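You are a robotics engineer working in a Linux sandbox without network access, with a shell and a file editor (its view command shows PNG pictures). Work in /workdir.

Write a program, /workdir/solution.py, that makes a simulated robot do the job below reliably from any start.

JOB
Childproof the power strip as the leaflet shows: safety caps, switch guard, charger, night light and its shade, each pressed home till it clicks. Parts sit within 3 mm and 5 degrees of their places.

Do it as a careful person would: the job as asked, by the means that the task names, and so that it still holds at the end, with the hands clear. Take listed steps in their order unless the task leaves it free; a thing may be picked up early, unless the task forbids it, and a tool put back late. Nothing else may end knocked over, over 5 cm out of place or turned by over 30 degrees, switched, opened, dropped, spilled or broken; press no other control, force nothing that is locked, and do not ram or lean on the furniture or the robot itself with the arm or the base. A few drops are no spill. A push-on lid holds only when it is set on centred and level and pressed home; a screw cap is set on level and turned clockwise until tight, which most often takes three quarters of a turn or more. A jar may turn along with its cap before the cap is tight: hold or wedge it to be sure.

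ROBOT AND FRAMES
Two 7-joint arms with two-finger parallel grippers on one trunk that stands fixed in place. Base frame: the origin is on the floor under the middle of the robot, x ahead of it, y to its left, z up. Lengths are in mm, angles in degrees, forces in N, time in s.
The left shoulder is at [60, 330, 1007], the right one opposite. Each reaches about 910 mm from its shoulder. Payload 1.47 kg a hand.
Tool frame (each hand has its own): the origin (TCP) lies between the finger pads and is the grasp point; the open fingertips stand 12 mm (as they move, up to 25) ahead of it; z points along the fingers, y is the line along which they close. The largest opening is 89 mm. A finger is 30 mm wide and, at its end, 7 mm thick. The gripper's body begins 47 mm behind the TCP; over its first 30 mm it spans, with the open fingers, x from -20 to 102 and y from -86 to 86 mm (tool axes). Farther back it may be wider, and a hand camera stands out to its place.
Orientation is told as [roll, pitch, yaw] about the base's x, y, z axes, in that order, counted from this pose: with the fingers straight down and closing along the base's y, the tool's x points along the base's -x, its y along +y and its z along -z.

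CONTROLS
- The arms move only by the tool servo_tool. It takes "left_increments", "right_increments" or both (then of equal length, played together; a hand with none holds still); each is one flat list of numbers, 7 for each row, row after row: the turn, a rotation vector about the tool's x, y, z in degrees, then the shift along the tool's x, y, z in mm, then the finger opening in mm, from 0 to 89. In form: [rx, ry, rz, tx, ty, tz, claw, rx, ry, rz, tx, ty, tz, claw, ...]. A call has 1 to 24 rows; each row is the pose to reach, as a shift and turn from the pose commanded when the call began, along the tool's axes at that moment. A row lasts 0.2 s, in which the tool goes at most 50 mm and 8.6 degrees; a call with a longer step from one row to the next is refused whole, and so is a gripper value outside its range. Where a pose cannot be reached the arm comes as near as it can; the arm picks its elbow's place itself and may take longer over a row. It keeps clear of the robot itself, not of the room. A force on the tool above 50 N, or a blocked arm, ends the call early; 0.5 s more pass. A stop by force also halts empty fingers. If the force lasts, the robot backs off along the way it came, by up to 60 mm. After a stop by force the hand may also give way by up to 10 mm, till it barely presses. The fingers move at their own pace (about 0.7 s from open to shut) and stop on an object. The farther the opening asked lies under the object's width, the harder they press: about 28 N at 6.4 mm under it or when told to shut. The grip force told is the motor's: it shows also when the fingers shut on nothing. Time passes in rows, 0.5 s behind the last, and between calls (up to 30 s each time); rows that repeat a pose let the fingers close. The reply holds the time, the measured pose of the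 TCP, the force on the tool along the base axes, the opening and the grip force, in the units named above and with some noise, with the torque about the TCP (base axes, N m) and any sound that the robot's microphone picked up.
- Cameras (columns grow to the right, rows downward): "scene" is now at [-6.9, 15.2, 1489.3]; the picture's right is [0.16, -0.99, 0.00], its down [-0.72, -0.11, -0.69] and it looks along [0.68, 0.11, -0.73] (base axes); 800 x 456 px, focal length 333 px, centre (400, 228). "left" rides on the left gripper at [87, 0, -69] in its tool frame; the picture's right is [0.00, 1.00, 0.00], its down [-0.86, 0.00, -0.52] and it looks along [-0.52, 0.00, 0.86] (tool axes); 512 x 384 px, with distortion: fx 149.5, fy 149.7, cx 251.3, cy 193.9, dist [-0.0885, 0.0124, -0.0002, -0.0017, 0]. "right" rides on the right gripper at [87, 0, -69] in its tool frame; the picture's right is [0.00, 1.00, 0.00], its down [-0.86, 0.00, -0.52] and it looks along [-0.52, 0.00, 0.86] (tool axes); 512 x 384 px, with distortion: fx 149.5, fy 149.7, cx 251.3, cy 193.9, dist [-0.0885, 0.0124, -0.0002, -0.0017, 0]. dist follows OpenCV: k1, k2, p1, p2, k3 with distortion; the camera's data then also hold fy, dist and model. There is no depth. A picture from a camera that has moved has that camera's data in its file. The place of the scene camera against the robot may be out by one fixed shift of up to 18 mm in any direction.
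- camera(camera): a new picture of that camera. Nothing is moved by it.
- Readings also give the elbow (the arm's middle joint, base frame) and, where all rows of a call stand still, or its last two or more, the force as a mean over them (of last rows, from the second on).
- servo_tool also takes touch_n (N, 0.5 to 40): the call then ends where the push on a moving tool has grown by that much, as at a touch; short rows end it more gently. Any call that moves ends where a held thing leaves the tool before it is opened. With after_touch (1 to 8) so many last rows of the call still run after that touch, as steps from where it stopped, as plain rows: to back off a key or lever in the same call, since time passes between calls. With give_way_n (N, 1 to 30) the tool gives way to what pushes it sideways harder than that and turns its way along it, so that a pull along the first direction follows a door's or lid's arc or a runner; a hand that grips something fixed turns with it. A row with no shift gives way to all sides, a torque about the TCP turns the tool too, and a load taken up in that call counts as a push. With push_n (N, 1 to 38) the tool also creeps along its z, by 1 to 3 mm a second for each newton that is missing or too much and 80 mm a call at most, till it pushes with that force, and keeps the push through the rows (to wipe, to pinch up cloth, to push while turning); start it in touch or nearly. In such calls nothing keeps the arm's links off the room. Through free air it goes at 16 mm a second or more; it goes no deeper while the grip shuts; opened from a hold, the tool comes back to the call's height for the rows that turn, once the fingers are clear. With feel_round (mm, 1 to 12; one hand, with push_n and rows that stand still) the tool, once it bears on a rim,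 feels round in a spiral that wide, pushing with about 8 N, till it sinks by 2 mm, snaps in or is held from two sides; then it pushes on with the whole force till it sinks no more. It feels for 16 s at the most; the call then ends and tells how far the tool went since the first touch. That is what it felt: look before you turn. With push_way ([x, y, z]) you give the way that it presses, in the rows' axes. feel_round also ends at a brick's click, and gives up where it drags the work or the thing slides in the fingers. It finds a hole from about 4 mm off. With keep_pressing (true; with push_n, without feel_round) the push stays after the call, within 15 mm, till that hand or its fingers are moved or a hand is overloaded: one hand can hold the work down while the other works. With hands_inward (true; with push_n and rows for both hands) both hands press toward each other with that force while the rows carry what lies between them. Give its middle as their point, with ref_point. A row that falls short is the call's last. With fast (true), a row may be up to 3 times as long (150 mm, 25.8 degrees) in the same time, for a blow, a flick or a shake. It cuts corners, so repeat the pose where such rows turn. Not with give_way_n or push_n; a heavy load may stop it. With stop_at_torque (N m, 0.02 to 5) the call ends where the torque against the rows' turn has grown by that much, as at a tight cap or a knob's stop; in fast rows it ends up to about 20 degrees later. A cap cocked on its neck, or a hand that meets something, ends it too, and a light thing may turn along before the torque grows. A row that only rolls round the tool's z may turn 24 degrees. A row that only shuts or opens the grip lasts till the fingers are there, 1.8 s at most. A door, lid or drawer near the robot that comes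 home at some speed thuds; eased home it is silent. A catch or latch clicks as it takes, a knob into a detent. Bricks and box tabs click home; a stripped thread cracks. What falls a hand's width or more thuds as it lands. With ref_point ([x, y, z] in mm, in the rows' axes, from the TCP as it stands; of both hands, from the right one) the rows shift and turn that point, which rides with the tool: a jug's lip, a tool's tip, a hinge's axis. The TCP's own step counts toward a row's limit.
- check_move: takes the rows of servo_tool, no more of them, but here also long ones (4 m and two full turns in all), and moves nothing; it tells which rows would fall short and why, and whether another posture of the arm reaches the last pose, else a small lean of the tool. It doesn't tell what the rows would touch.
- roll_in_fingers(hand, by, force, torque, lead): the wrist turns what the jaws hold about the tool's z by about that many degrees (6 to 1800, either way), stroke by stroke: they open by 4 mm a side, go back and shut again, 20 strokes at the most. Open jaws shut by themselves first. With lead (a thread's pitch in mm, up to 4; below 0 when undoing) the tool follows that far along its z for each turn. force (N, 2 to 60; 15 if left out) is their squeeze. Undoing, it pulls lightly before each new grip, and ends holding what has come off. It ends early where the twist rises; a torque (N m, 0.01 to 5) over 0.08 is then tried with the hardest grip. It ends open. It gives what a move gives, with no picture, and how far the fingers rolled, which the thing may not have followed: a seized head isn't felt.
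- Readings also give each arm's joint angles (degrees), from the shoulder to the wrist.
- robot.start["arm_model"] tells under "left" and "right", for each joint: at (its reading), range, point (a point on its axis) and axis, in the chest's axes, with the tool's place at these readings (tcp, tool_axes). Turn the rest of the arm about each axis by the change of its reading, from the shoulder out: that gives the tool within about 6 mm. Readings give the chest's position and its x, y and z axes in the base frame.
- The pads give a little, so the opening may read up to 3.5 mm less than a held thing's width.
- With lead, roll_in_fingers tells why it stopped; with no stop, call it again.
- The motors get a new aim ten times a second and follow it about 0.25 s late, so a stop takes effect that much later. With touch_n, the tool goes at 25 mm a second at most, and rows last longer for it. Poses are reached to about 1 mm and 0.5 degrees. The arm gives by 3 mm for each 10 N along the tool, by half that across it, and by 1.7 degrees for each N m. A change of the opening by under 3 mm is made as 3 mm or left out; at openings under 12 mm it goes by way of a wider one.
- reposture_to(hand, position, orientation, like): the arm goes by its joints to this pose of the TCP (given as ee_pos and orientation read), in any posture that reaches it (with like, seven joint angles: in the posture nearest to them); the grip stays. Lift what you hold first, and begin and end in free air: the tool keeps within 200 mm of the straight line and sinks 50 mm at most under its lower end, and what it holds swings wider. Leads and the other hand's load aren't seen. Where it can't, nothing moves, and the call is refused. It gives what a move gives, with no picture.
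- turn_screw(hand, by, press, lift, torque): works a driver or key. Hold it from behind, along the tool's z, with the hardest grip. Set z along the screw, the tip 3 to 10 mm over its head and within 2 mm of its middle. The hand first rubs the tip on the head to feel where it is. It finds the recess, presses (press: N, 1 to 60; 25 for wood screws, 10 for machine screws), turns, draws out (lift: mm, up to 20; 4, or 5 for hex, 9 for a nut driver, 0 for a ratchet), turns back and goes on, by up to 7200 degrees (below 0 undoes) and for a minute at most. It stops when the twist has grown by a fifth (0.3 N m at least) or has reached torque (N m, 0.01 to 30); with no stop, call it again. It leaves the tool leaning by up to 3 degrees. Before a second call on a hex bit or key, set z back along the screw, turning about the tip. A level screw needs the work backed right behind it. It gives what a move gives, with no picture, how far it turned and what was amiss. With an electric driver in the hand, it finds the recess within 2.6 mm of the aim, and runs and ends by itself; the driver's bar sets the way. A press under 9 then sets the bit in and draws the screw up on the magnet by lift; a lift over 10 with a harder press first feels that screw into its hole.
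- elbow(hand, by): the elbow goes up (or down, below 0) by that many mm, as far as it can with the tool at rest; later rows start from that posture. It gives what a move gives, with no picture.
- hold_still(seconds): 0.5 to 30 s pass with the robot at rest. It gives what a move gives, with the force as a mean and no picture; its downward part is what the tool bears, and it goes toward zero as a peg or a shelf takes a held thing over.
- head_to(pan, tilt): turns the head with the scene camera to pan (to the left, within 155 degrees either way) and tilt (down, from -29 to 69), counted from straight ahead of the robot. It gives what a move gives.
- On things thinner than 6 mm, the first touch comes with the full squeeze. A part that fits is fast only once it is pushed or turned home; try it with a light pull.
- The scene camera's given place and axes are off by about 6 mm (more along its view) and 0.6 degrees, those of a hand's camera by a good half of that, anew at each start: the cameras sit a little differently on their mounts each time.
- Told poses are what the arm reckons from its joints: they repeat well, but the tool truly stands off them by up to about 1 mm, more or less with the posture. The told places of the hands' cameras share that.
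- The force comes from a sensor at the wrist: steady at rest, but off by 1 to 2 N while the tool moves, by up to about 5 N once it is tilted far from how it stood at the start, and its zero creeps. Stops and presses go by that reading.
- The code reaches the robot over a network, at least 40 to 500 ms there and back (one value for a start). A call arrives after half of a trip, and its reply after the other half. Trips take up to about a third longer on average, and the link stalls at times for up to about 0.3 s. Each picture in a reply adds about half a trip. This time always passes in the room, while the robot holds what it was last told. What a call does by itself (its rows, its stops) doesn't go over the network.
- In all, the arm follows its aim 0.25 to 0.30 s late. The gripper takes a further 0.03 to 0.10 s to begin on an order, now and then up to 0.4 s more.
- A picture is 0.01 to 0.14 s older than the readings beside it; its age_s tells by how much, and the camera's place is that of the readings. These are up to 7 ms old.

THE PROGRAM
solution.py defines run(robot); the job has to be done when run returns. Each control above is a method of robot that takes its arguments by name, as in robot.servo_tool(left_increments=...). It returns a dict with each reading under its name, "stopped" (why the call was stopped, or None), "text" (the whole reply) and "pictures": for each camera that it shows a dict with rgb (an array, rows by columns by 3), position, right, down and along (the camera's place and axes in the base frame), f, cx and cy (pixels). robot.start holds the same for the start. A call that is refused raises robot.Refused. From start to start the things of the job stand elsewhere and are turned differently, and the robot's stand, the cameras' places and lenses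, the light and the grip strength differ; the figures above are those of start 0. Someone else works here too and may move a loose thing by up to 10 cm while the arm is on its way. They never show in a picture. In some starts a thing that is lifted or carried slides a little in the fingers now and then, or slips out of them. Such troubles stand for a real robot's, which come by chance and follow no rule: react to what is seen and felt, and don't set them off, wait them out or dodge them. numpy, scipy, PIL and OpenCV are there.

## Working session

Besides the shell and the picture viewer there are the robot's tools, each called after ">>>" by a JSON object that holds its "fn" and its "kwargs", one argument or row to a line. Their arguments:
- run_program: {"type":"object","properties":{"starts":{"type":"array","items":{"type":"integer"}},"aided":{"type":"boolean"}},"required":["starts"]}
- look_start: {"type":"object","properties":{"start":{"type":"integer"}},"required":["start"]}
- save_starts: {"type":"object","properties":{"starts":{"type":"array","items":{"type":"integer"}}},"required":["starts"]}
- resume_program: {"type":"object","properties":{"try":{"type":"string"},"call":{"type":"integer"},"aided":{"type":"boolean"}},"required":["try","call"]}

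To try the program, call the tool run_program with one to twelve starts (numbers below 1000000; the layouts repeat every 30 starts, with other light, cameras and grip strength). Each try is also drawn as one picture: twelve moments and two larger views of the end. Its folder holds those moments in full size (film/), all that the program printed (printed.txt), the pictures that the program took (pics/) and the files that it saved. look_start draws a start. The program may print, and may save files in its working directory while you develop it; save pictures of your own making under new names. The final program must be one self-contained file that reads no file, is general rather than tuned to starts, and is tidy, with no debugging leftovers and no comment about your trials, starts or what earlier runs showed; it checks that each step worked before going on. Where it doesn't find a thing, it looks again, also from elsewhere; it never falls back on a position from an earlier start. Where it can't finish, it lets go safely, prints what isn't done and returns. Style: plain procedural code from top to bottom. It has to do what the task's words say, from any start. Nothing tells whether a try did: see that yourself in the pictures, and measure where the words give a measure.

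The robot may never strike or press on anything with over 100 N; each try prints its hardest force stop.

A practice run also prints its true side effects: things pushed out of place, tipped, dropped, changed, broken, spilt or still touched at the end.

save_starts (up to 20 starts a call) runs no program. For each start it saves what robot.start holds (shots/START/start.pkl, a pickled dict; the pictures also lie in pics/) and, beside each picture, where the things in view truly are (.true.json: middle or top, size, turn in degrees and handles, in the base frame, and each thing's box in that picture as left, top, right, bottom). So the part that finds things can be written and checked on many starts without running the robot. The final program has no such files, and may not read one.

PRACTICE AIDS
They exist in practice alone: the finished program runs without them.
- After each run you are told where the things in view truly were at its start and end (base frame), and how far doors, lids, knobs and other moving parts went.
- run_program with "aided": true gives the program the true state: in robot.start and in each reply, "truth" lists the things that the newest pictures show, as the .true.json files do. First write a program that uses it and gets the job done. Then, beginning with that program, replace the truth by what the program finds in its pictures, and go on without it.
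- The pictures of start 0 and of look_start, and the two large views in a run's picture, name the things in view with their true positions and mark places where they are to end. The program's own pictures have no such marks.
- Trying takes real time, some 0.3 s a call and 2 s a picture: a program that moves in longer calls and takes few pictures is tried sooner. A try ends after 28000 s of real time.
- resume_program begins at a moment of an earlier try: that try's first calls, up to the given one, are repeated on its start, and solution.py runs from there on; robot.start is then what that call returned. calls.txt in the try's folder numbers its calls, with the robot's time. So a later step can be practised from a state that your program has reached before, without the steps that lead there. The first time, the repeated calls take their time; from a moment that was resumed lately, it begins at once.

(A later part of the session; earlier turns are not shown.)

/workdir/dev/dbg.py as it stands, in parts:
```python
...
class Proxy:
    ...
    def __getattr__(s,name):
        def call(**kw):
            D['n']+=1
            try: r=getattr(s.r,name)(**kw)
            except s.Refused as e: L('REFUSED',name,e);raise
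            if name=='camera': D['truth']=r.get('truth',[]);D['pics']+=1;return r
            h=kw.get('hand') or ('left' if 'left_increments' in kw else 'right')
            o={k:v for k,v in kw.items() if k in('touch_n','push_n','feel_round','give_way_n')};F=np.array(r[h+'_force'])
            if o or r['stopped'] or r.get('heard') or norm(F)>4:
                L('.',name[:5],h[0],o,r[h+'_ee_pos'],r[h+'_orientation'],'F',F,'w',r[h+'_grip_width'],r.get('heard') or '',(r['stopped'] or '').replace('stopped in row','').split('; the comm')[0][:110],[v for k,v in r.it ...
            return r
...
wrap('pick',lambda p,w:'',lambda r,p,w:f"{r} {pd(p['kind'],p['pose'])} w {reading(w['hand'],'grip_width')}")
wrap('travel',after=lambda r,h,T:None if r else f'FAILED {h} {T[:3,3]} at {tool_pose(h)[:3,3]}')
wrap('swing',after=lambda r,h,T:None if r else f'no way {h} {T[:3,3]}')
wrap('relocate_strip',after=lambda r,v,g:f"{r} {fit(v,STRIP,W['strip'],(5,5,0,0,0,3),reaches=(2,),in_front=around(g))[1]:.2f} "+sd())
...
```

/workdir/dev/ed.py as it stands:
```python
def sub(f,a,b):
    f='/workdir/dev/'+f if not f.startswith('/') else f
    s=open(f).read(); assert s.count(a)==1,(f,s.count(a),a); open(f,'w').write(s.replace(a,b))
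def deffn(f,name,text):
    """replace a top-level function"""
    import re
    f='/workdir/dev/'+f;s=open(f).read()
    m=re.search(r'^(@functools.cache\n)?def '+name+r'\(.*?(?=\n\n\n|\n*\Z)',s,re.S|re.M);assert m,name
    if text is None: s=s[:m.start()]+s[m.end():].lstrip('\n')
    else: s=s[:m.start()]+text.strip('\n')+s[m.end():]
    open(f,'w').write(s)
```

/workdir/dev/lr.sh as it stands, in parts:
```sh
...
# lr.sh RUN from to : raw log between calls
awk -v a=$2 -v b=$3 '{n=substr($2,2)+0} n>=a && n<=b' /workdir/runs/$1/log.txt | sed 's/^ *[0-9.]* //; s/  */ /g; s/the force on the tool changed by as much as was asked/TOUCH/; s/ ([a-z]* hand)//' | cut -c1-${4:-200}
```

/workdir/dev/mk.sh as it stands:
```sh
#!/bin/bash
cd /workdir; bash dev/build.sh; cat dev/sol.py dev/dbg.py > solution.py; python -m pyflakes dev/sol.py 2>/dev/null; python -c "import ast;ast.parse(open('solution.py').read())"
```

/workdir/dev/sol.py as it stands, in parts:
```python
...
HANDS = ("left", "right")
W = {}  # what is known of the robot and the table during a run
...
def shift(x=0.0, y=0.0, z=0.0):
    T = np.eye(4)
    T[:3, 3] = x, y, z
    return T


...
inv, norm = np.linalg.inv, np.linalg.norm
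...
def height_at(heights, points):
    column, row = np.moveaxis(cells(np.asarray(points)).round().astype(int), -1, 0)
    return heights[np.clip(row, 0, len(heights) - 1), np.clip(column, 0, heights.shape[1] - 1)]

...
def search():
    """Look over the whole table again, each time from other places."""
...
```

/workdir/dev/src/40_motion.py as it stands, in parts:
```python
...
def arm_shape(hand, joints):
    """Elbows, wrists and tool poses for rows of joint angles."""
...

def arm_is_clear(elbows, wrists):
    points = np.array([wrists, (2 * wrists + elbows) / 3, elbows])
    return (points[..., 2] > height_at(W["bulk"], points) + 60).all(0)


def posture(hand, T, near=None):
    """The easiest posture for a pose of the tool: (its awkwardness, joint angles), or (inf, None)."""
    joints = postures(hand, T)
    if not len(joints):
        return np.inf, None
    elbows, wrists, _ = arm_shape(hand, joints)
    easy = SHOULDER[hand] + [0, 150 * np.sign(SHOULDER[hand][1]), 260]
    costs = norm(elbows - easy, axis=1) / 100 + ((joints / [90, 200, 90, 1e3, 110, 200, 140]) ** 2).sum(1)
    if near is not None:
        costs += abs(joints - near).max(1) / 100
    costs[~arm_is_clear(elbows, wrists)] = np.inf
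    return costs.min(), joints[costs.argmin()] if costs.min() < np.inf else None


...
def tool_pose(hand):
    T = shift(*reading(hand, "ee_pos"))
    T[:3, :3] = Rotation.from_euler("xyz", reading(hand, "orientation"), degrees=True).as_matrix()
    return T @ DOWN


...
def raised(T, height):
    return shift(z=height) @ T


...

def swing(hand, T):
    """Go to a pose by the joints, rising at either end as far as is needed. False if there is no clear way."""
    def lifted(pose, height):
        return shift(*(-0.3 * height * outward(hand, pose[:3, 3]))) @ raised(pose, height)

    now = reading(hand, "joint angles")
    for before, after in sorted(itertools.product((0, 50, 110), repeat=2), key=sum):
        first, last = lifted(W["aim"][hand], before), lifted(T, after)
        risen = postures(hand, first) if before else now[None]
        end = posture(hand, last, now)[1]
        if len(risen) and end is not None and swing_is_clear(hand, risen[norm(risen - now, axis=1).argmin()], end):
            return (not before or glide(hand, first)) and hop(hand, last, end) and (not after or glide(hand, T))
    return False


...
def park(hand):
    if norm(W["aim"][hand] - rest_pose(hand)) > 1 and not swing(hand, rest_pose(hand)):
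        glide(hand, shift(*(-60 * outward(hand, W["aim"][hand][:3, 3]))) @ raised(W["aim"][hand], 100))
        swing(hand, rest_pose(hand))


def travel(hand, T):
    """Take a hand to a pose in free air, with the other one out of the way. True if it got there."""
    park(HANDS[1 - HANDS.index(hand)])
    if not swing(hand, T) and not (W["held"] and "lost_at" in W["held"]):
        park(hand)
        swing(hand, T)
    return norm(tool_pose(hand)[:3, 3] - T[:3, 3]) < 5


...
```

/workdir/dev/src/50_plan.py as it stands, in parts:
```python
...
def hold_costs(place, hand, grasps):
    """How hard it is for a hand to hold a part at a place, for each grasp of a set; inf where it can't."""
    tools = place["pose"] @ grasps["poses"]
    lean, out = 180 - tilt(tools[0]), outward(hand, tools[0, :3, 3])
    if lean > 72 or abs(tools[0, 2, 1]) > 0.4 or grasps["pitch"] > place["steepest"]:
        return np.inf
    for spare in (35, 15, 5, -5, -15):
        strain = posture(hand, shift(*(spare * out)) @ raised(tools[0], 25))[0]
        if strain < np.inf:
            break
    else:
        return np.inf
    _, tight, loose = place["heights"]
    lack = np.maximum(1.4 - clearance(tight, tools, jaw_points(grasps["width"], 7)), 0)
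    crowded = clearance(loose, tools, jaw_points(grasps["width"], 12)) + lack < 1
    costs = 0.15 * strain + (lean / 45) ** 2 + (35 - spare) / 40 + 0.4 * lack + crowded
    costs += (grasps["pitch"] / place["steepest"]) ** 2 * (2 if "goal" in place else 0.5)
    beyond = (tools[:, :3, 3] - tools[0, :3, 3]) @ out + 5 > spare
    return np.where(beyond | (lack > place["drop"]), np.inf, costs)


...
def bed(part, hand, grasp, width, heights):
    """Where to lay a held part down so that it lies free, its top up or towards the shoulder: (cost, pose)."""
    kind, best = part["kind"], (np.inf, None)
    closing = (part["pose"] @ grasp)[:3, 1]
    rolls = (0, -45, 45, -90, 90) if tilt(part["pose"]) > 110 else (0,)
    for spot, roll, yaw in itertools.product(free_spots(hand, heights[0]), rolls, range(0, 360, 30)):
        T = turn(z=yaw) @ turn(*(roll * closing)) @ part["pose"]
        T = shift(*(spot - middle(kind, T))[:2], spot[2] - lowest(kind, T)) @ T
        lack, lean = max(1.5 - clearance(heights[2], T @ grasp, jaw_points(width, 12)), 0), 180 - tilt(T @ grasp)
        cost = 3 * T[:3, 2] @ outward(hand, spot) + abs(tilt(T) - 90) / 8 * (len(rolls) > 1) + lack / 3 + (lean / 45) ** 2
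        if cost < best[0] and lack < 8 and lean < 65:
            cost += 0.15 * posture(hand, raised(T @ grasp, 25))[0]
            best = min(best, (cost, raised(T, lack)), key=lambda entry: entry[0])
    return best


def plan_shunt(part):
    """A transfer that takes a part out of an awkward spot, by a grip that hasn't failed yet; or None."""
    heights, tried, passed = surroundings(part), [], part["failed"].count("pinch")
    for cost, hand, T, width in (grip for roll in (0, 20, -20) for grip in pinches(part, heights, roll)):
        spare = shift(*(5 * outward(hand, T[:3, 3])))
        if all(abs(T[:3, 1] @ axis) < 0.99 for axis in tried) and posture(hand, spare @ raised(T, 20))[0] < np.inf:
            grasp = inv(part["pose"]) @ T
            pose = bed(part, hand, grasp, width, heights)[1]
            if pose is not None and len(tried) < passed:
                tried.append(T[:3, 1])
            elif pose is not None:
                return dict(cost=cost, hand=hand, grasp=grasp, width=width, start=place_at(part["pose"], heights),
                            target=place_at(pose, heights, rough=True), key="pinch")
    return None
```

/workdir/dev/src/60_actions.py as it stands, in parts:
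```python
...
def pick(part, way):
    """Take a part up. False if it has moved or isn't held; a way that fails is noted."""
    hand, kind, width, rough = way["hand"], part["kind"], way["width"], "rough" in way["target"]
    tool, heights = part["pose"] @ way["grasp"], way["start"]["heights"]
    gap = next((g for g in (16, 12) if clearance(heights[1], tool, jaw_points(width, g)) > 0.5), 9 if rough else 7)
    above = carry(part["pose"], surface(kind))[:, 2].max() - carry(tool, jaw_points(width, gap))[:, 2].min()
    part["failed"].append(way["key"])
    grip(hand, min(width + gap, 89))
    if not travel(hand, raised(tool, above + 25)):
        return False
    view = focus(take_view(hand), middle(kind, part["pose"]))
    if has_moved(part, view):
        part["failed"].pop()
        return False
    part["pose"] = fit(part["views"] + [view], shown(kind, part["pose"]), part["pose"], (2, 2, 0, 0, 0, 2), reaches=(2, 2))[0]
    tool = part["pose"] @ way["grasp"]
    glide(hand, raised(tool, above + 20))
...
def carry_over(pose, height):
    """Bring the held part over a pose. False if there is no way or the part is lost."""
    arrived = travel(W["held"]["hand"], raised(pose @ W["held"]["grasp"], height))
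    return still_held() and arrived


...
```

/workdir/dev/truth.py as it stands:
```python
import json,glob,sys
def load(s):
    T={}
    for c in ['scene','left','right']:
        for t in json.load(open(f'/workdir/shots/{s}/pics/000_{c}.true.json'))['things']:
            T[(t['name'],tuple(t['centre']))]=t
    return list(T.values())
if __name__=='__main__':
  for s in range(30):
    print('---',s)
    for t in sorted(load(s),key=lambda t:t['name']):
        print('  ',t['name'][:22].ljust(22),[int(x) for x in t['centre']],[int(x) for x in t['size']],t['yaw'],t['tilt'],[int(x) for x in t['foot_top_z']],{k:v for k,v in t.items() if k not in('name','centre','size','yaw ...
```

```bash
cd /workdir/dev; python - <<'E'
from ed import *
f='src/40_motion.py'
sub(f,'''def arm_is_clear(elbows, wrists):
    points = np.array([wrists, (2 * wrists + elbows) / 3, elbows])
    return (points[..., 2] > height_at(W["bulk"], points) + 60).all(0)


def posture(hand, T, near=None):
    """The easiest posture for a pose of the tool: (its awkwardness, joint angles), or (inf, None)."""''','''def arm_is_clear(elbows, wrists, sink=0):
    points = np.array([wrists, (2 * wrists + elbows) / 3, elbows])
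    return (points[..., 2] - sink > height_at(W["bulk"], points) + 85).all(0)


def posture(hand, T, near=None, sink=0):
    """The easiest posture for a tool pose that is to sink so far: (its awkwardness, joint angles) or (inf, None)."""''')
sub(f,'costs[~arm_is_clear(elbows, wrists)] = np.inf','costs[~arm_is_clear(elbows, wrists, sink)] = np.inf')
sub(f,'def swing(hand, T):','def swing(hand, T, sink=0):')
sub(f,'end = posture(hand, last, now)[1]','end = posture(hand, last, now, sink + after)[1]')
sub(f,'''def travel(hand, T):
    """Take a hand to a pose in free air, with the other one out of the way. True if it got there."""
    park(HANDS[1 - HANDS.index(hand)])
    if not swing(hand, T) and not (W["held"] and "lost_at" in W["held"]):
        park(hand)
        swing(hand, T)
    return norm(tool_pose(hand)[:3, 3] - T[:3, 3]) < 5''','''def travel(hand, T, height=0):
    """Take a hand to a height over a pose, with the other one out of the way. True if it got there."""
    T = raised(T, height)
    park(HANDS[1 - HANDS.index(hand)])
    if not swing(hand, T, height) and not (W["held"] and "lost_at" in W["held"]):
        park(hand)
        swing(hand, T, height)
    return norm(tool_pose(hand)[:3, 3] - T[:3, 3]) < 5''')
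f='src/50_plan.py'
sub(f,'strain = posture(hand, shift(*(spare * out)) @ raised(tools[0], 25))[0]','strain = posture(hand, shift(*(spare * out)) @ raised(tools[0], 25), sink=25)[0]')
sub(f,'posture(hand, raised(T @ grasp, 25))[0]','posture(hand, raised(T @ grasp, 25), sink=25)[0]')
sub(f,'posture(hand, spare @ raised(T, 20))[0]','posture(hand, spare @ raised(T, 20), sink=20)[0]')
f='src/60_actions.py'
sub(f,'travel(hand, raised(tool, above + 25))','travel(hand, tool, above + 25)')
sub(f,'travel(W["held"]["hand"], raised(pose @ W["held"]["grasp"], height))','travel(W["held"]["hand"], pose @ W["held"]["grasp"], height)')
f='dbg.py'
sub(f,"after=lambda r,h,T:None if r else f'FAILED","after=lambda r,h,T,*a:None if r else f'FAILED")
sub(f,"after=lambda r,h,T:None if r else f'no way","after=lambda r,h,T,*a:None if r else f'no way")
sub(f,"[v for k,v in r.items() if 'since' in k] or '')","[v for k,v in r.items() if 'since' in k] or '',('wrist %s q %s'%(arm_shape(h,np.array([r[h+'_joint angles']]))[1][0],r[h+'_joint angles'])) if 'blocked' in str(r['stopped']) or 'limit' in str(r['stopped']) else '')")
E
bash mk.sh; cat t13.py
```

```text
from tv import *
for s in STARTS:
    V,T=full(s);S=[v for v in V if v['tag'] in('survey','cal')];W['parts']=[];t0=time.time();o=[]
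    for k,n in(('guard',1),('shade',1),('light',1),('charger',1),('cap',4)):
        P=find_parts(S,k,n+1);W['parts']+=P[:n]
        for p in P:
            c=carry(p['pose'],(0,0,CZ[k]));t=min([t for t in T if t['name'].endswith(k)],key=lambda t:norm(c-t['centre']));e=norm(c-t['centre'])
            o.append('%s %.2f%s'%(k[:3],p['quality'],'' if e<3 else ' e%d'%e if e<30 else ' FALSE@%d,%d'%tuple(c[:2])))
    print(s,round(time.time()-t0),'s',' | '.join(o))
```

```bash
cd /workdir/dev; (time python t13.py) > /tmp/t13.txt 2>&1 & cd /workdir/dev; python t16.py 0 1 3 5 16 19 21 24 26 28 ; wait; cat /tmp/t13.txt
```

```text
0 b1 |ca0 Gl(1.6 0>0) |ca0 Gl(1.8 0>0) |ca55 Br(2.5 45>45 w35) Br(0.4 0>0 w34) Br(0.4 0>0 w34) Br(0.4 0>0 w34) |ca57 Br(0.3 0>0 w36) Gl(3.9 57>0) |gu0 Gr(3.8 15>15) |ch90 Br(0.7 30>30 w38) Gl(5.8 60>30) |li46 Gl(3.4 46>0) |sh0 Gl(3.5 15>15) 9 s
1 b2 |ca57 Gl(6.9 57>0) |ca16 Gl(1.7 16>0) |ca0 Gl(2.0 0>0) |ca55 Gl(5.0 40>15) |gu0 Sr(4.6 15>15) Gl(2.5 15>15) |ch0 Gr(2.1 15>15) |li90 Sl(7.4 60>30) Gl(1.9 0>0) |sh0 Gl(3.0 15>15) 9 s
3 b2 |ca0 Gl(1.6 0>0) |ca0 Gl(1.7 0>0) |ca55 Gr(5.9 40>15) |ca57 Br(1.1 0>0 w36) Gr(4.2 42>15) |gu0 Gr(1.5 0>0) |ch77 Sr(6.6 32>45) Gr(2.0 15>15) |li46 Gl(3.1 46>0) |sh0 Gl(1.7 0>0) 9 s
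5 b2 |ca55 Gl(3.3 55>0) |ca57 Gl(5.4 42>15) |ca57 Sr(8.6 3>60) Gr(1.9 0>0) |ca57 Sr(6.8 57>0) Gl(2.0 0>0) |gu0 Gr(5.7 30>30) |ch0 Gr(2.0 15>15) |li0 Gl(1.5 0>0) |sh0 Gl(1.8 0>0) 6 s
16 b2 |ca16 Gl(3.6 22>15) |ca55 Gl(3.3 55>0) |ca0 Gl(2.1 0>0) |ca67 Br(1.2 15>15 w35) Sr(6.5 67>0) Gl(3.5 15>15) |gu0 Gr(2.4 15>15) |ch0 Gl(4.7 30>30) |li0 Gl(1.5 0>0) |sh0 Gl(2.3 0>0) 6 s
19 b2 |ca57 Gl(6.2 57>0) |ca57 Bl(1.1 0>0 w36) Gl(3.5 57>0) |ca57 Sr(7.0 12>45) Gr(1.7 0>0) |ca0 Gr(3.4 15>15) |gu0 Gr(1.5 0>0) |ch90 Sr(5.7 30>60) Gr(2.0 15>15) |li48 Gl(3.5 33>15) |sh0 Gl(1.9 0>0) 12 s
21 b2 |ca57 Sl(7.2 42>15) Gr(2.5 0>0) |ca57 Sl(6.6 57>0) Gr(3.3 0>0) |ca57 Sr(8.0 42>15) Gr(3.1 15>15) |ca57 Sr(6.4 57>0) Gr(3.3 15>15) |gu0 Gr(1.5 0>0) |ch0 Gr(1.4 0>0) |li90 Sr(5.3 45>45) Gr(1.3 0>0) |sh0 Gr(3.6 15>15) 16 s
24 b2 |ca0 Gl(1.6 0>0) |ca57 Sl(7.0 3>60) Gl(1.8 0>0) |ca0 Gr(1.7 0>0) |ca57 Sr(8.8 57>0) Gr(3.3 15>15) |gu0 Gr(5.0 30>30) |ch0 Gr(1.9 15>15) |li135 Bl(0.3 0>45 w42) Sl(6.1 45>45) Gl(3.0 15>15) |sh0 Gl(3.0 15>15) 9 s
26 b1 |ca0 Gl(1.6 0>0) |ca16 Gl(1.8 16>0) |ca55 Bl(1.0 0>0 w34) Gl(3.4 55>0) |ca0 Sr(5.5 0>0) Gl(4.1 15>15) |gu0 Sr(4.1 15>15) Gl(1.7 0>0) |ch0 Gr(3.9 30>30) |li90 Sl(6.1 45>45) Gl(2.5 0>0) |sh0 Gl(3.0 15>15) 12 s
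28 b2 |ca57 Bl(1.5 0>0 w36) Gl(3.3 57>0) |ca0 Gl(1.7 0>0) |ca67 Gr(5.1 52>15) |ca57 Gr(4.9 42>15) |gu0 Gr(5.4 30>30) |ch90 Br(0.3 0>0 w38) Sr(5.0 60>30) Gr(1.3 0>0) |li90 Sl(5.5 45>45) Gl(1.9 0>0) |sh0 Gl(2.7 0>0) 12 s
0 10 s gua 1.34 | sha 1.37 | lig 1.14 | cha 0.62 | cha 0.48 e19 | cap 1.33 | cap 1.31 | cap 1.10 | cap 1.06
1 11 s gua 1.32 | sha 1.37 | lig 1.21 | cha 0.94 | cap 1.36 | cap 1.31 | cap 1.11 | cap 0.40 e4
3 12 s gua 1.36 | sha 1.37 | lig 1.17 | cha 1.02 | cap 1.34 | cap 1.31 | cap 1.13 | cap 0.94
7 9 s gua 1.35 | sha 1.40 | lig 1.26 | cha 1.12 | cap 1.34 | cap 1.31 | cap 1.15 | cap 0.86
13 12 s gua 1.29 | sha 1.41 | lig 1.15 | cha 0.94 | cap 1.33 | cap 1.04 | cap 0.92 | cap 0.50
16 10 s gua 1.36 | sha 1.42 | lig 1.27 | cha 1.09 | cap 1.35 | cap 1.23 | cap 0.62 | cap 0.45 e3
19 11 s gua 1.37 | sha 1.40 | lig 1.25 | cha 1.22 | cap 1.32 | cap 1.19 | cap 1.18 | cap 0.71 e7
21 12 s gua 1.31 | gua 0.76 FALSE@554,-778 | sha 1.45 | lig 0.69 | cha 1.12 | cap 1.10 | cap 0.95 | cap 0.88 | cap 0.88
24 10 s gua 1.34 | sha 1.40 | lig 1.29 | cha 1.02 | cap 1.28 | cap 1.23 | cap 1.13
28 8 s gua 1.42 | sha 1.40 | lig 1.17 | cha 1.28 | cap 1.30 | cap 1.20 | cap 1.16 | cap 0.95

real	2m24.493s
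user	2m22.596s
sys	0m1.380s
```

```bash
cd /workdir/dev; python -c "
from truth import load
for s in range(30):
    T=load(s);print(s,[(t['name'].split()[0][:5],*map(int,t['centre'][:2]),int(t['yaw'])) for t in T if t['name'].split()[-1] in('strip','board','bin')])
"
```

```text
0 [('power', 674, 121, 134), ('left', 730, 370, -90)]
1 [('power', 686, 132, -175), ('right', 655, -129, -89), ('left', 694, 365, -90)]
2 [('power', 620, 14, 178), ('left', 601, 347, -93)]
3 [('power', 602, 40, 21), ('left', 630, 270, -90), ('right', 630, -230, -90)]
4 [('power', 681, 117, -158), ('right', 728, -131, -99), ('left', 738, 361, -88)]
5 [('power', 660, 120, -90), ('right', 630, -130, -90), ('left', 636, 377, -83)]
6 [('power', 602, 55, -160), ('right', 628, -195, -85), ('left', 655, 293, -87)]
7 [('power', 616, 85, -92), ('left', 630, 320, -90), ('right', 604, -175, -98)]
8 [('power', 660, 70, -90), ('left', 608, 322, -93)]
9 [('power', 580, 98, 162), ('right', 630, -172, -84)]
10 [('power', 586, 35, 180), ('left', 618, 266, -70)]
11 [('power', 621, -16, 27), ('left', 630, 220, -90), ('right', 629, -275, -98)]
12 [('power', 659, 17, -5), ('right', 638, -243, -93), ('left', 632, 236, -80)]
13 [('power', 572, 137, 12), ('left', 630, 420, -90)]
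14 [('power', 633, -50, 167), ('left', 643, 211, -95), ('right', 618, -284, -95)]
15 [('power', 602, 60, -148), ('left', 633, 334, -93)]
16 [('power', 664, 105, -29), ('right', 680, -130, -90), ('left', 680, 370, -90)]
17 [('power', 624, 72, -5), ('right', 632, -179, -99), ('left', 623, 296, -96)]
18 [('power', 636, -31, 179), ('right', 675, -234, -95), ('left', 656, 255, -93)]
19 [('power', 625, -1, 17), ('left', 630, 220, -90), ('right', 630, -280, -90)]
20 [('power', 660, 70, -90), ('right', 640, -172, -87)]
21 [('power', 718, -138, 94), ('left', 630, 120, -90), ('right', 630, -380, -90)]
22 [('power', 634, 119, -44), ('left', 630, 370, -90), ('right', 630, -130, -90)]
23 [('power', 659, 17, -146), ('right', 668, -237, -87)]
24 [('power', 696, 14, -102), ('left', 602, 269, -89), ('right', 620, -231, -90)]
25 [('power', 710, 170, -90)]
26 [('power', 710, 120, -90), ('right', 652, -149, -91)]
27 [('power', 611, -8, -6), ('left', 638, 290, -82)]
28 [('power', 667, 68, -174), ('right', 630, -230, -90), ('left', 630, 270, -90)]
29 [('power', 660, 170, -90), ('right', 618, -73, -91), ('left', 630, 420, -90)]
```

```bash
cd /workdir/runs; python3 - <<'E'
import re,glob,numpy as np
R={}
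for f in sorted(glob.glob('01[78]*/log.txt')):
    for l in open(f):
        m=re.search(r'check_hold believed (\w+)@.* t(\d+) ERR\[(.*?)\] dy(\S+) dt(\S+) \|\| fit (\S+) ERR\[(.*?)\] dy(\S+) dt(\S+) pitch (\S+)',l)
        if m: R.setdefault(m[1],[]).append((np.array(m[3].split(),float),m[4],m[5],float(m[6]),np.array(m[7].split(),float),m[9],m[10],f[:11]))
for k,v in R.items():
    print(k)
    for b,dy,dt,s,e,dt2,p,f in v: print('  b %.1f %4.1f dy%s dt%s | s%.2f f %.1f %4.1f dt%s p%s'%(np.hypot(*b[:2]),b[2],dy,dt,s,np.hypot(*e[:2]),e[2],dt2,p),end='\n' if k!='cap' else ' ;')
E
```

```text
cap
  b 0.5  2.7 dy-0 dt0 | s0.55 f 0.9  1.2 dt0 p-0.3 ;  b 1.0  0.2 dy-0 dt0 | s0.49 f 0.8  0.4 dt3 p-2.7 ;  b 0.7  0.8 dy0 dt0 | s0.43 f 1.6  2.7 dt4 p-3.7 ;  b 0.4  0.6 dy-0 dt0 | s0.52 f 0.7  1.5 dt5 p-5.2 ;  b 0.6  0.4 dy-0 dt0 | s0.36 f 0.8 -0.5 dt1 p-0.4 ;  b 0.2  0.2 dy-1 dt-1 | s0.79 f 0.3  0.5 dt-1 p0.1 ;  b 1.0  1.0 dy0 dt0 | s0.48 f 1.1  2.0 dt8 p-8.6 ;  b 2.3  2.5 dy-0 dt-4 | s0.85 f 0.9  2.0 dt-1 p-3.0 ;  b 0.4  0.5 dy0 dt0 | s0.49 f 0.6  1.8 dt2 p1.8 ;  b 0.9  0.4 dy0 dt0 | s0.37 f 0.4  0.3 dt1 p-1.3 ;  b 0.5  0.6 dy0 dt0 | s0.51 f 0.2  0.9 dt2 p1.6 ;  b 0.3  0.6 dy-0 dt0 | s0.52 f 0.3 -0.2 dt2 p-2.3 ;  b 1.2 -0.4 dy0 dt0 | s0.81 f 0.9  1.0 dt0 p-0.1 ;  b 0.5 -0.4 dy0 dt0 | s0.25 f 1.3  0.1 dt1 p-1.3 ;  b 1.0  0.9 dy0 dt0 | s0.63 f 0.9  2.1 dt11 p-10.6 ;  b 0.7 -0.5 dy0 dt0 | s0.44 f 0.6 -0.2 dt1 p-1.1 ;  b 1.9 -0.1 dy-0 dt-1 | s0.55 f 1.0  1.0 dt-1 p-0.5 ;  b 1.2 -0.2 dy1 dt-1 | s0.80 f 0.9 -1.0 dt-1 p-0.5 ;  b 1.7  0.5 dy0 dt0 | s0.37 f 1.6  2.2 dt3 p-3.4 ;  b 2.0  1.3 dy1 dt-1 | s0.85 f 2.6  0.3 dt-1 p0.2 ;  b 1.9 -0.2 dy0 dt0 | s0.53 f 2.6  0.1 dt1 p0.9 ;  b 0.8  2.9 dy0 dt0 | s0.60 f 2.6  2.2 dt1 p-0.6 ;  b 0.4 -0.2 dy0 dt0 | s0.54 f 0.4  0.4 dt1 p0.3 ;  b 1.3  0.9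 dy0 dt-1 | s0.54 f 0.9  1.6 dt4 p-5.4 ;  b 0.3 -1.0 dy-0 dt0 | s0.35 f 0.5 -1.5 dt0 p0.3 ;  b 0.4  0.0 dy0 dt0 | s0.50 f 0.3  0.2 dt0 p-0.4 ;  b 0.9  0.6 dy0 dt0 | s0.38 f 0.5  1.3 dt4 p-4.2 ;  b 1.1  0.5 dy-1 dt-1 | s0.45 f 0.6 -0.4 dt1 p-1.4 ;  b 1.1  0.5 dy0 dt0 | s0.77 f 0.3 -0.4 dt1 p0.9 ;  b 0.9 -0.5 dy0 dt0 | s0.25 f 1.1 -0.1 dt4 p-3.9 ;  b 0.2  0.9 dy-0 dt0 | s0.53 f 0.5  1.2 dt0 p-0.7 ;  b 1.6  1.3 dy-0 dt-1 | s0.32 f 1.4 -1.0 dt1 p1.7 ;  b 0.6  0.1 dy0 dt0 | s0.51 f 0.5  0.6 dt0 p0.1 ;  b 0.4  0.1 dy0 dt-1 | s0.51 f 0.2  0.7 dt-1 p0.3 ;  b 0.7  1.4 dy-0 dt0 | s0.56 f 0.9  1.8 dt0 p-0.2 ;  b 0.8  0.7 dy-0 dt0 | s0.51 f 0.4  1.9 dt2 p1.9 ;  b 1.6  1.0 dy0 dt0 | s0.54 f 0.9  2.9 dt2 p1.5 ;  b 0.6  1.3 dy-1 dt0 | s0.78 f 0.5  2.0 dt2 p1.6 ;  b 0.5  1.5 dy-0 dt0 | s0.52 f 0.1  2.7 dt3 p-2.9 ;guard
  b 0.2  0.7 dy0 dt0 | s0.78 f 0.5  1.1 dt0 p-0.2
  b 0.9  1.1 dy-1 dt0 | s1.00 f 1.0  2.1 dt1 p0.8
  b 0.7 -1.3 dy-0 dt0 | s1.00 f 1.1 -0.1 dt1 p-1.0
  b 2.5 -0.2 dy-0 dt0 | s0.83 f 1.9 -1.3 dt2 p1.4
  b 2.3 -0.5 dy-0 dt0 | s0.94 f 2.7  0.7 dt1 p-0.6
  b 0.1  0.2 dy0 dt0 | s1.00 f 0.3 -0.1 dt1 p0.6
  b 0.1  0.7 dy-0 dt0 | s1.00 f 0.1  0.3 dt1 p0.8
  b 0.8 -0.0 dy-0 dt0 | s0.82 f 0.8  0.5 dt1 p-0.5
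  b 0.8  1.1 dy0 dt0 | s1.00 f 0.7  2.0 dt1 p-0.7
charger
  b 0.6  4.8 dy-0 dt-1 | s0.42 f 2.3  3.8 dt0 p1.1
  b 0.7 -0.8 dy-0 dt0 | s0.96 f 0.6  0.6 dt0 p0.3
  b 1.1 -0.7 dy0 dt0 | s0.68 f 1.1 -1.9 dt1 p-1.1
  b 0.8 -0.1 dy0 dt0 | s1.00 f 0.8 -0.5 dt1 p-0.9
  b 2.0  0.1 dy-1 dt0 | s0.66 f 1.3 -0.4 dt2 p1.8
  b 1.0  2.3 dy-0 dt0 | s0.39 f 0.9  2.4 dt0 p-0.1
light
  b 0.2 -0.7 dy-0 dt0 | s0.68 f 2.0 -2.7 dt1 p0.9
  b 1.1  0.5 dy0 dt0 | s0.73 f 2.6 -2.1 dt2 p1.5
  b 0.8 -0.4 dy0 dt0 | s0.83 f 0.5 -2.9 dt1 p1.7
  b 1.3  1.6 dy-0 dt-4 | s0.55 f 1.2 -1.1 dt-0 p3.8
  b 0.9 -0.3 dy-0 dt0 | s0.68 f 2.6 -3.2 dt2 p1.5
  b 0.8  1.6 dy0 dt-2 | s0.80 f 1.7 -1.6 dt-1 p-1.6
  b 0.3 -0.5 dy-0 dt0 | s0.84 f 0.2 -9.6 dt9 p-8.8
  b 0.7 -0.3 dy1 dt0 | s0.82 f 1.9 -3.0 dt2 p1.4
  b 0.9  1.4 dy0 dt0 | s0.68 f 2.2 -0.9 dt2 p1.8
shade
  b 1.0  0.8 dy-0 dt0 | s0.92 f 1.8 -1.0 dt1 p-1.0
  b 0.6  0.2 dy0 dt0 | s0.82 f 2.1 -0.6 dt1 p-1.4
  b 0.1  0.6 dy0 dt0 | s0.80 f 0.8  0.2 dt0 p0.3
  b 1.7  0.1 dy0 dt-1 | s0.93 f 1.0 -1.2 dt0 p-0.9
  b 0.6  0.5 dy0 dt0 | s0.95 f 1.6 -0.2 dt0 p0.4
  b 0.6  0.4 dy0 dt0 | s0.76 f 1.3  0.2 dt1 p1.3
  b 0.6  0.3 dy-0 dt0 | s0.72 f 2.1 -1.6 dt1 p-1.1
  b 1.1  0.6 dy0 dt-1 | s0.92 f 2.1  0.4 dt-0 p-0.4
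```

```bash
cd /workdir/runs; for d in 017_start2 018_start1 018_start9 018_start3; do echo == $d; awk '/install \[-85/{p=1} p{print} />install/{p=0}' $d/log.txt | sed 's/^ *[0-9.]* //; s/  */ /g; s/the force on the tool changed by as much as was asked/TOUCH/; s/ ([a-z]* hand)//' | cut -c1-170; done
```

```text
== 017_start2
c145 install [-85. 0. 0.]
c148 >relocate_strip 0.88 strip [620.2 13.6 786.3] y177.6 true [620.0, 14.0] 178.0
c148 >check_hold believed guard@[706. 10.2 830.7] y-2 t0 ERR[0. 0.2 0.7] dy0 dt0 || fit 0.78 ERR[0.5 0.2 1.1] dy0 dt0 pitch -0.2
c150 . servo r {'touch_n': 4} [697.9, 10.9, 822.4] [0.0, 15.1, 177.5] F [-0.2 0.2 0.3] w 38.1 6: TOUCH 
c150 >lower 7.5
c153 . servo r {} [697.9, 11.0, 817.3] [-0.1, 15.3, 177.6] F [-2.1 -0.6 4.2] w 38.1 
c154 . servo r {} [697.7, 11.0, 817.2] [-0.2, 15.5, 177.5] F [-1.8 0. 7. ] w 38.1 
c155 . servo r {} [697.6, 11.0, 817.1] [-0.3, 15.7, 177.5] F [-1.6 -0.4 10.1] w 38.1 
c156 . servo r {} [697.5, 11.0, 817.1] [-0.4, 15.9, 177.4] F [-1.5 -0.8 12.9] w 38.1 
c157 . servo r {} [697.5, 10.9, 816.9] [-0.5, 16.2, 177.4] F [-1.5 -0.5 15.7] w 38.1 
c158 . servo r {} [697.3, 10.8, 816.9] [-0.6, 16.3, 177.4] F [ 0.4 0.1 16.1] w 38.1 
c159 . servo r {} [697.3, 10.8, 816.8] [-0.6, 16.4, 177.4] F [-1.2 -0.8 18.6] w 38.1 
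c160 . servo r {} [697.3, 10.8, 816.8] [-0.7, 16.5, 177.4] F [-1.6 -0.1 19.4] w 38.1 
c163 press_on_top 
c166 . servo r {'touch_n': 4} [712.7, 9.1, 833.0] [-0.8, 16.8, 177.4] F [-0.5 -0.5 3.5] w 0.0 
c166 >lower 2.9
c167 . servo r {} [712.6, 9.0, 833.0] [-0.9, 17.0, 177.4] F [-0.4 0.4 6.2] w 0.0 
c168 . servo r {} [712.7, 9.0, 832.9] [-1.0, 17.0, 177.3] F [-2.2 -0.6 9.5] w 0.0 
c169 . servo r {} [712.4, 8.9, 832.9] [-1.1, 17.3, 177.3] F [-0.1 -0.1 11.9] w 0.0 
c170 . servo r {} [712.4, 8.9, 832.9] [-1.3, 17.4, 177.3] F [-1.1 0. 14.7] w 0.0 
c171 . servo r {} [712.4, 8.8, 832.8] [-1.4, 17.6, 177.2] F [-1.4 -0.5 17.6] w 0.0 
c172 . servo r {} [712.3, 8.8, 832.8] [-1.5, 17.8, 177.2] F [-1.3 -1. 20.7] w 0.0 
c173 . servo r {} [712.1, 8.8, 832.5] [-1.6, 18.0, 177.2] F [-0.4 -0.2 23.1] w 0.0 
c174 . servo r {} [712.3, 8.7, 832.3] [-1.7, 18.1, 177.1] F [-1.5 -1.2 26.2] w 0.0 
c175 . servo r {} [711.8, 8.4, 831.4] [-1.8, 18.2, 177.1] F [-1.8 -0.6 27.8] w 0.0 snap 
c177 >press_on_top -0.7
c177 >install True
== 018_start1
c199 install [-85. 0. 0.]
c201 >relocate_strip True 0.93 strip [686.4 132.6 784.9] y-174.9 true [686.0, 132.0] -175.0
c201 >check_hold believed guard@[772.2 140.8 829.5] y-175 t0 ERR[ 2.2 0.8 -0.5] dy-0 dt0 || fit 0.94 ERR[2.6 0.8 0.7] dy-0 dt1 pitch -0.6
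c203 . servo l {'touch_n': 4} [766.1, 138.9, 816.3] [0.2, 15.3, -175.1] F [-0.6 -0.1 2.3] w 38.0 
c203 >lower 3.1
c204 . servo l {} [766.1, 139.0, 816.2] [0.3, 15.4, -175.1] F [-0.7 -0.2 4.8] w 38.0 
c205 . servo l {} [766.0, 139.0, 816.2] [0.3, 15.6, -175.1] F [-0.4 0.2 7.6] w 38.0 
c206 . servo l {} [766.1, 139.0, 816.1] [0.4, 15.8, -175.1] F [-1.7 -0.3 10.8] w 38.0 
c207 . servo l {} [766.0, 139.0, 816.0] [0.4, 16.0, -175.0] F [-2.5 0.4 13.6] w 38.0 
c208 . servo l {} [765.9, 139.0, 815.9] [0.5, 16.2, -175.0] F [-2.3 0.9 15.2] w 38.0 
c209 . servo l {} [765.7, 139.1, 815.8] [0.6, 16.5, -175.0] F [-0.2 -0.1 16.2] w 38.0 
c210 . servo l {} [765.6, 139.1, 815.8] [0.7, 16.5, -175.0] F [-1.1 0.2 17.9] w 38.0 
c213 press_on_top 
c216 . servo l {'touch_n': 4} [779.1, 140.6, 833.8] [0.6, 16.5, -175.0] F [-0.5 -0.2 -0.1] w 0.0 15: TOUCH 
c216 >lower 5.1
c218 . servo l {} [779.2, 140.8, 833.6] [0.7, 16.8, -175.0] F [-1.4 0.4 5.8] w 0.0 
c219 . servo l {} [779.0, 140.8, 833.6] [0.8, 17.0, -174.9] F [-0.4 -0.1 8.4] w 0.0 
c220 . servo l {} [779.1, 140.7, 833.5] [0.9, 17.1, -174.9] F [-2.2 0.4 11.6] w 0.0 
c221 . servo l {} [778.9, 140.8, 833.4] [1.0, 17.3, -174.9] F [-1.8 -0.1 13.9] w 0.0 
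c222 . servo l {} [778.8, 140.8, 833.4] [1.1, 17.5, -174.9] F [-1.5 0.4 16.4] w 0.0 
c223 . servo l {} [778.6, 140.9, 833.4] [1.2, 17.8, -174.9] F [-0.1 -0.3 18.7] w 0.0 
c224 . servo l {} [778.2, 141.1, 832.5] [1.2, 17.7, -174.9] F [-2.3 0.4 21.4] w 0.0 snap 
c226 >press_on_top 1.8
c226 >install True
== 018_start9
c188 install [-85. 0. 0.]
c191 >relocate_strip True 0.96 strip [579.8 98.1 787.8] y162.4 true [580.0, 98.0] 162.0
c191 >check_hold believed guard@[660.7 72.7 832.1] y162 t0 ERR[-0.3 0.7 1.1] dy0 dt0 || fit 1.00 ERR[-0.3 0.6 2. ] dy0 dt1 pitch -0.7
c193 . servo r {'touch_n': 4} [660.0, 70.0, 818.6] [0.0, 15.3, -107.9] F [ 0.1 -0.3 2.4] w 30.1 
c193 >lower 1.7
c194 . servo r {} [660.1, 70.0, 818.5] [0.0, 15.3, -107.8] F [-1.6 -2.2 5.8] w 30.1 
c195 . servo r {} [660.1, 69.7, 818.5] [0.3, 15.6, -107.8] F [ 0.1 -0.1 8.1] w 30.1 
c196 . servo r {} [660.1, 69.7, 818.4] [0.3, 15.7, -107.8] F [-1. -1.1 11.6] w 30.1 
c197 . servo r {} [660.0, 69.6, 818.3] [0.4, 15.9, -107.7] F [-0.6 -0.1 14. ] w 30.1 
c198 . servo r {} [659.9, 69.6, 818.2] [0.6, 16.1, -107.7] F [-1.1 -0.8 16.7] w 30.1 
c199 . servo r {} [659.8, 69.6, 818.2] [0.6, 16.1, -107.7] F [-2.1 -1.3 18.1] w 30.1 
c200 . servo r {} [659.7, 69.5, 818.1] [0.8, 16.3, -107.7] F [-1. -1.2 19. ] w 30.1 
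c203 press_on_top 
c206 . servo r {'touch_n': 4} [662.9, 78.9, 832.9] [0.8, 16.3, -107.8] F [ 0.4 -0.2 1.9] w 0.0 
c206 >lower 1.3
c207 . servo r {} [663.0, 79.1, 832.8] [0.8, 16.3, -107.8] F [-0.9 -1.1 5.5] w 0.0 
c208 . servo r {} [662.9, 79.2, 832.7] [0.9, 16.5, -107.8] F [-0.7 -0.4 8.4] w 0.0 
c209 . servo r {} [662.8, 79.2, 832.6] [1.1, 16.6, -107.8] F [-0.5 -0.6 11.1] w 0.0 
c210 . servo r {} [662.6, 79.1, 832.6] [1.3, 16.8, -107.7] F [ 0. 0.3 13.4] w 0.0 
c211 . servo r {} [662.5, 79.0, 832.6] [1.5, 17.0, -107.7] F [ 0.4 0.2 16.5] w 0.0 
c212 . servo r {} [662.5, 79.2, 832.4] [1.5, 17.0, -107.7] F [-1. -0.8 19.7] w 0.0 
c213 . servo r {} [662.0, 78.9, 831.3] [1.6, 17.1, -107.6] F [-1.8 -1.2 22.5] w 0.0 snap 
c215 >press_on_top -2.3
c215 >install True
== 018_start3
c193 install [-85. 0. 0.]
c195 >relocate_strip True 1.00 strip [602.2 39. 785.3] y21.4 true [602.0, 40.0] 21.0
c195 >check_hold believed guard@[523. 8.1 829.7] y-159 t0 ERR[0. 0.1 0.7] dy-0 dt0 || fit 1.00 ERR[ 0.1 -0.1 0.3] dy-0 dt1 pitch 0.8
c197 . servo r {'touch_n': 4} [522.7, 8.4, 814.4] [0.1, 0.1, -68.5] F [0.3 1.1 0.6] w 30.0 7: TOUCH 
c197 >lower 3.2
c198 . servo r {} [522.8, 8.5, 814.3] [0.2, 0.1, -68.5] F [-1. 0.9 5.2] w 30.0 
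c199 . servo r {} [523.2, 8.7, 814.2] [0.3, 0.1, -68.5] F [-2. -0.3 9.9] w 30.0 
c200 . servo r {} [523.1, 8.8, 814.2] [0.4, 0.1, -68.6] F [-2. -1.2 14.3] w 30.0 
c201 . servo r {} [523.0, 8.8, 814.2] [0.6, 0.1, -68.5] F [-1.6 -0.5 16.4] w 30.0 
c202 . servo r {} [522.9, 8.8, 814.1] [0.8, 0.1, -68.6] F [-1.6 -1.1 19. ] w 30.0 
c205 press_on_top 
c208 . servo r {'touch_n': 4} [523.2, 7.6, 829.7] [0.6, 0.2, -68.5] F [-0.1 0.5 0.8] w 0.0 15: TOUCH 
c208 >lower 3.8
c209 . servo r {} [523.2, 7.7, 829.6] [0.6, 0.2, -68.5] F [-1.6 -0.8 5.4] w 0.0 
c210 . servo r {} [523.1, 7.7, 829.5] [0.8, 0.2, -68.5] F [-2.4 -0.8 9.5] w 0.0 
c211 . servo r {} [523.0, 7.8, 829.4] [1.0, 0.2, -68.6] F [-2.9 -2. 13.8] w 0.0 
c212 . servo r {} [522.9, 7.8, 829.4] [1.2, 0.3, -68.6] F [-2.9 -1.5 17.6] w 0.0 
c213 . servo r {} [522.6, 7.8, 829.1] [1.7, 0.1, -68.5] F [-1.3 -0.3 20.8] w 0.0 
c214 . servo r {} [522.4, 7.8, 829.0] [2.0, 0.1, -68.5] F [-1.1 -0.1 24.9] w 0.0 
c215 . servo r {} [522.5, 7.3, 828.3] [2.0, 0.1, -68.5] F [-2.6 -1.5 27.8] w 0.0 snap 
c217 >press_on_top 0.4
c217 >install True
```

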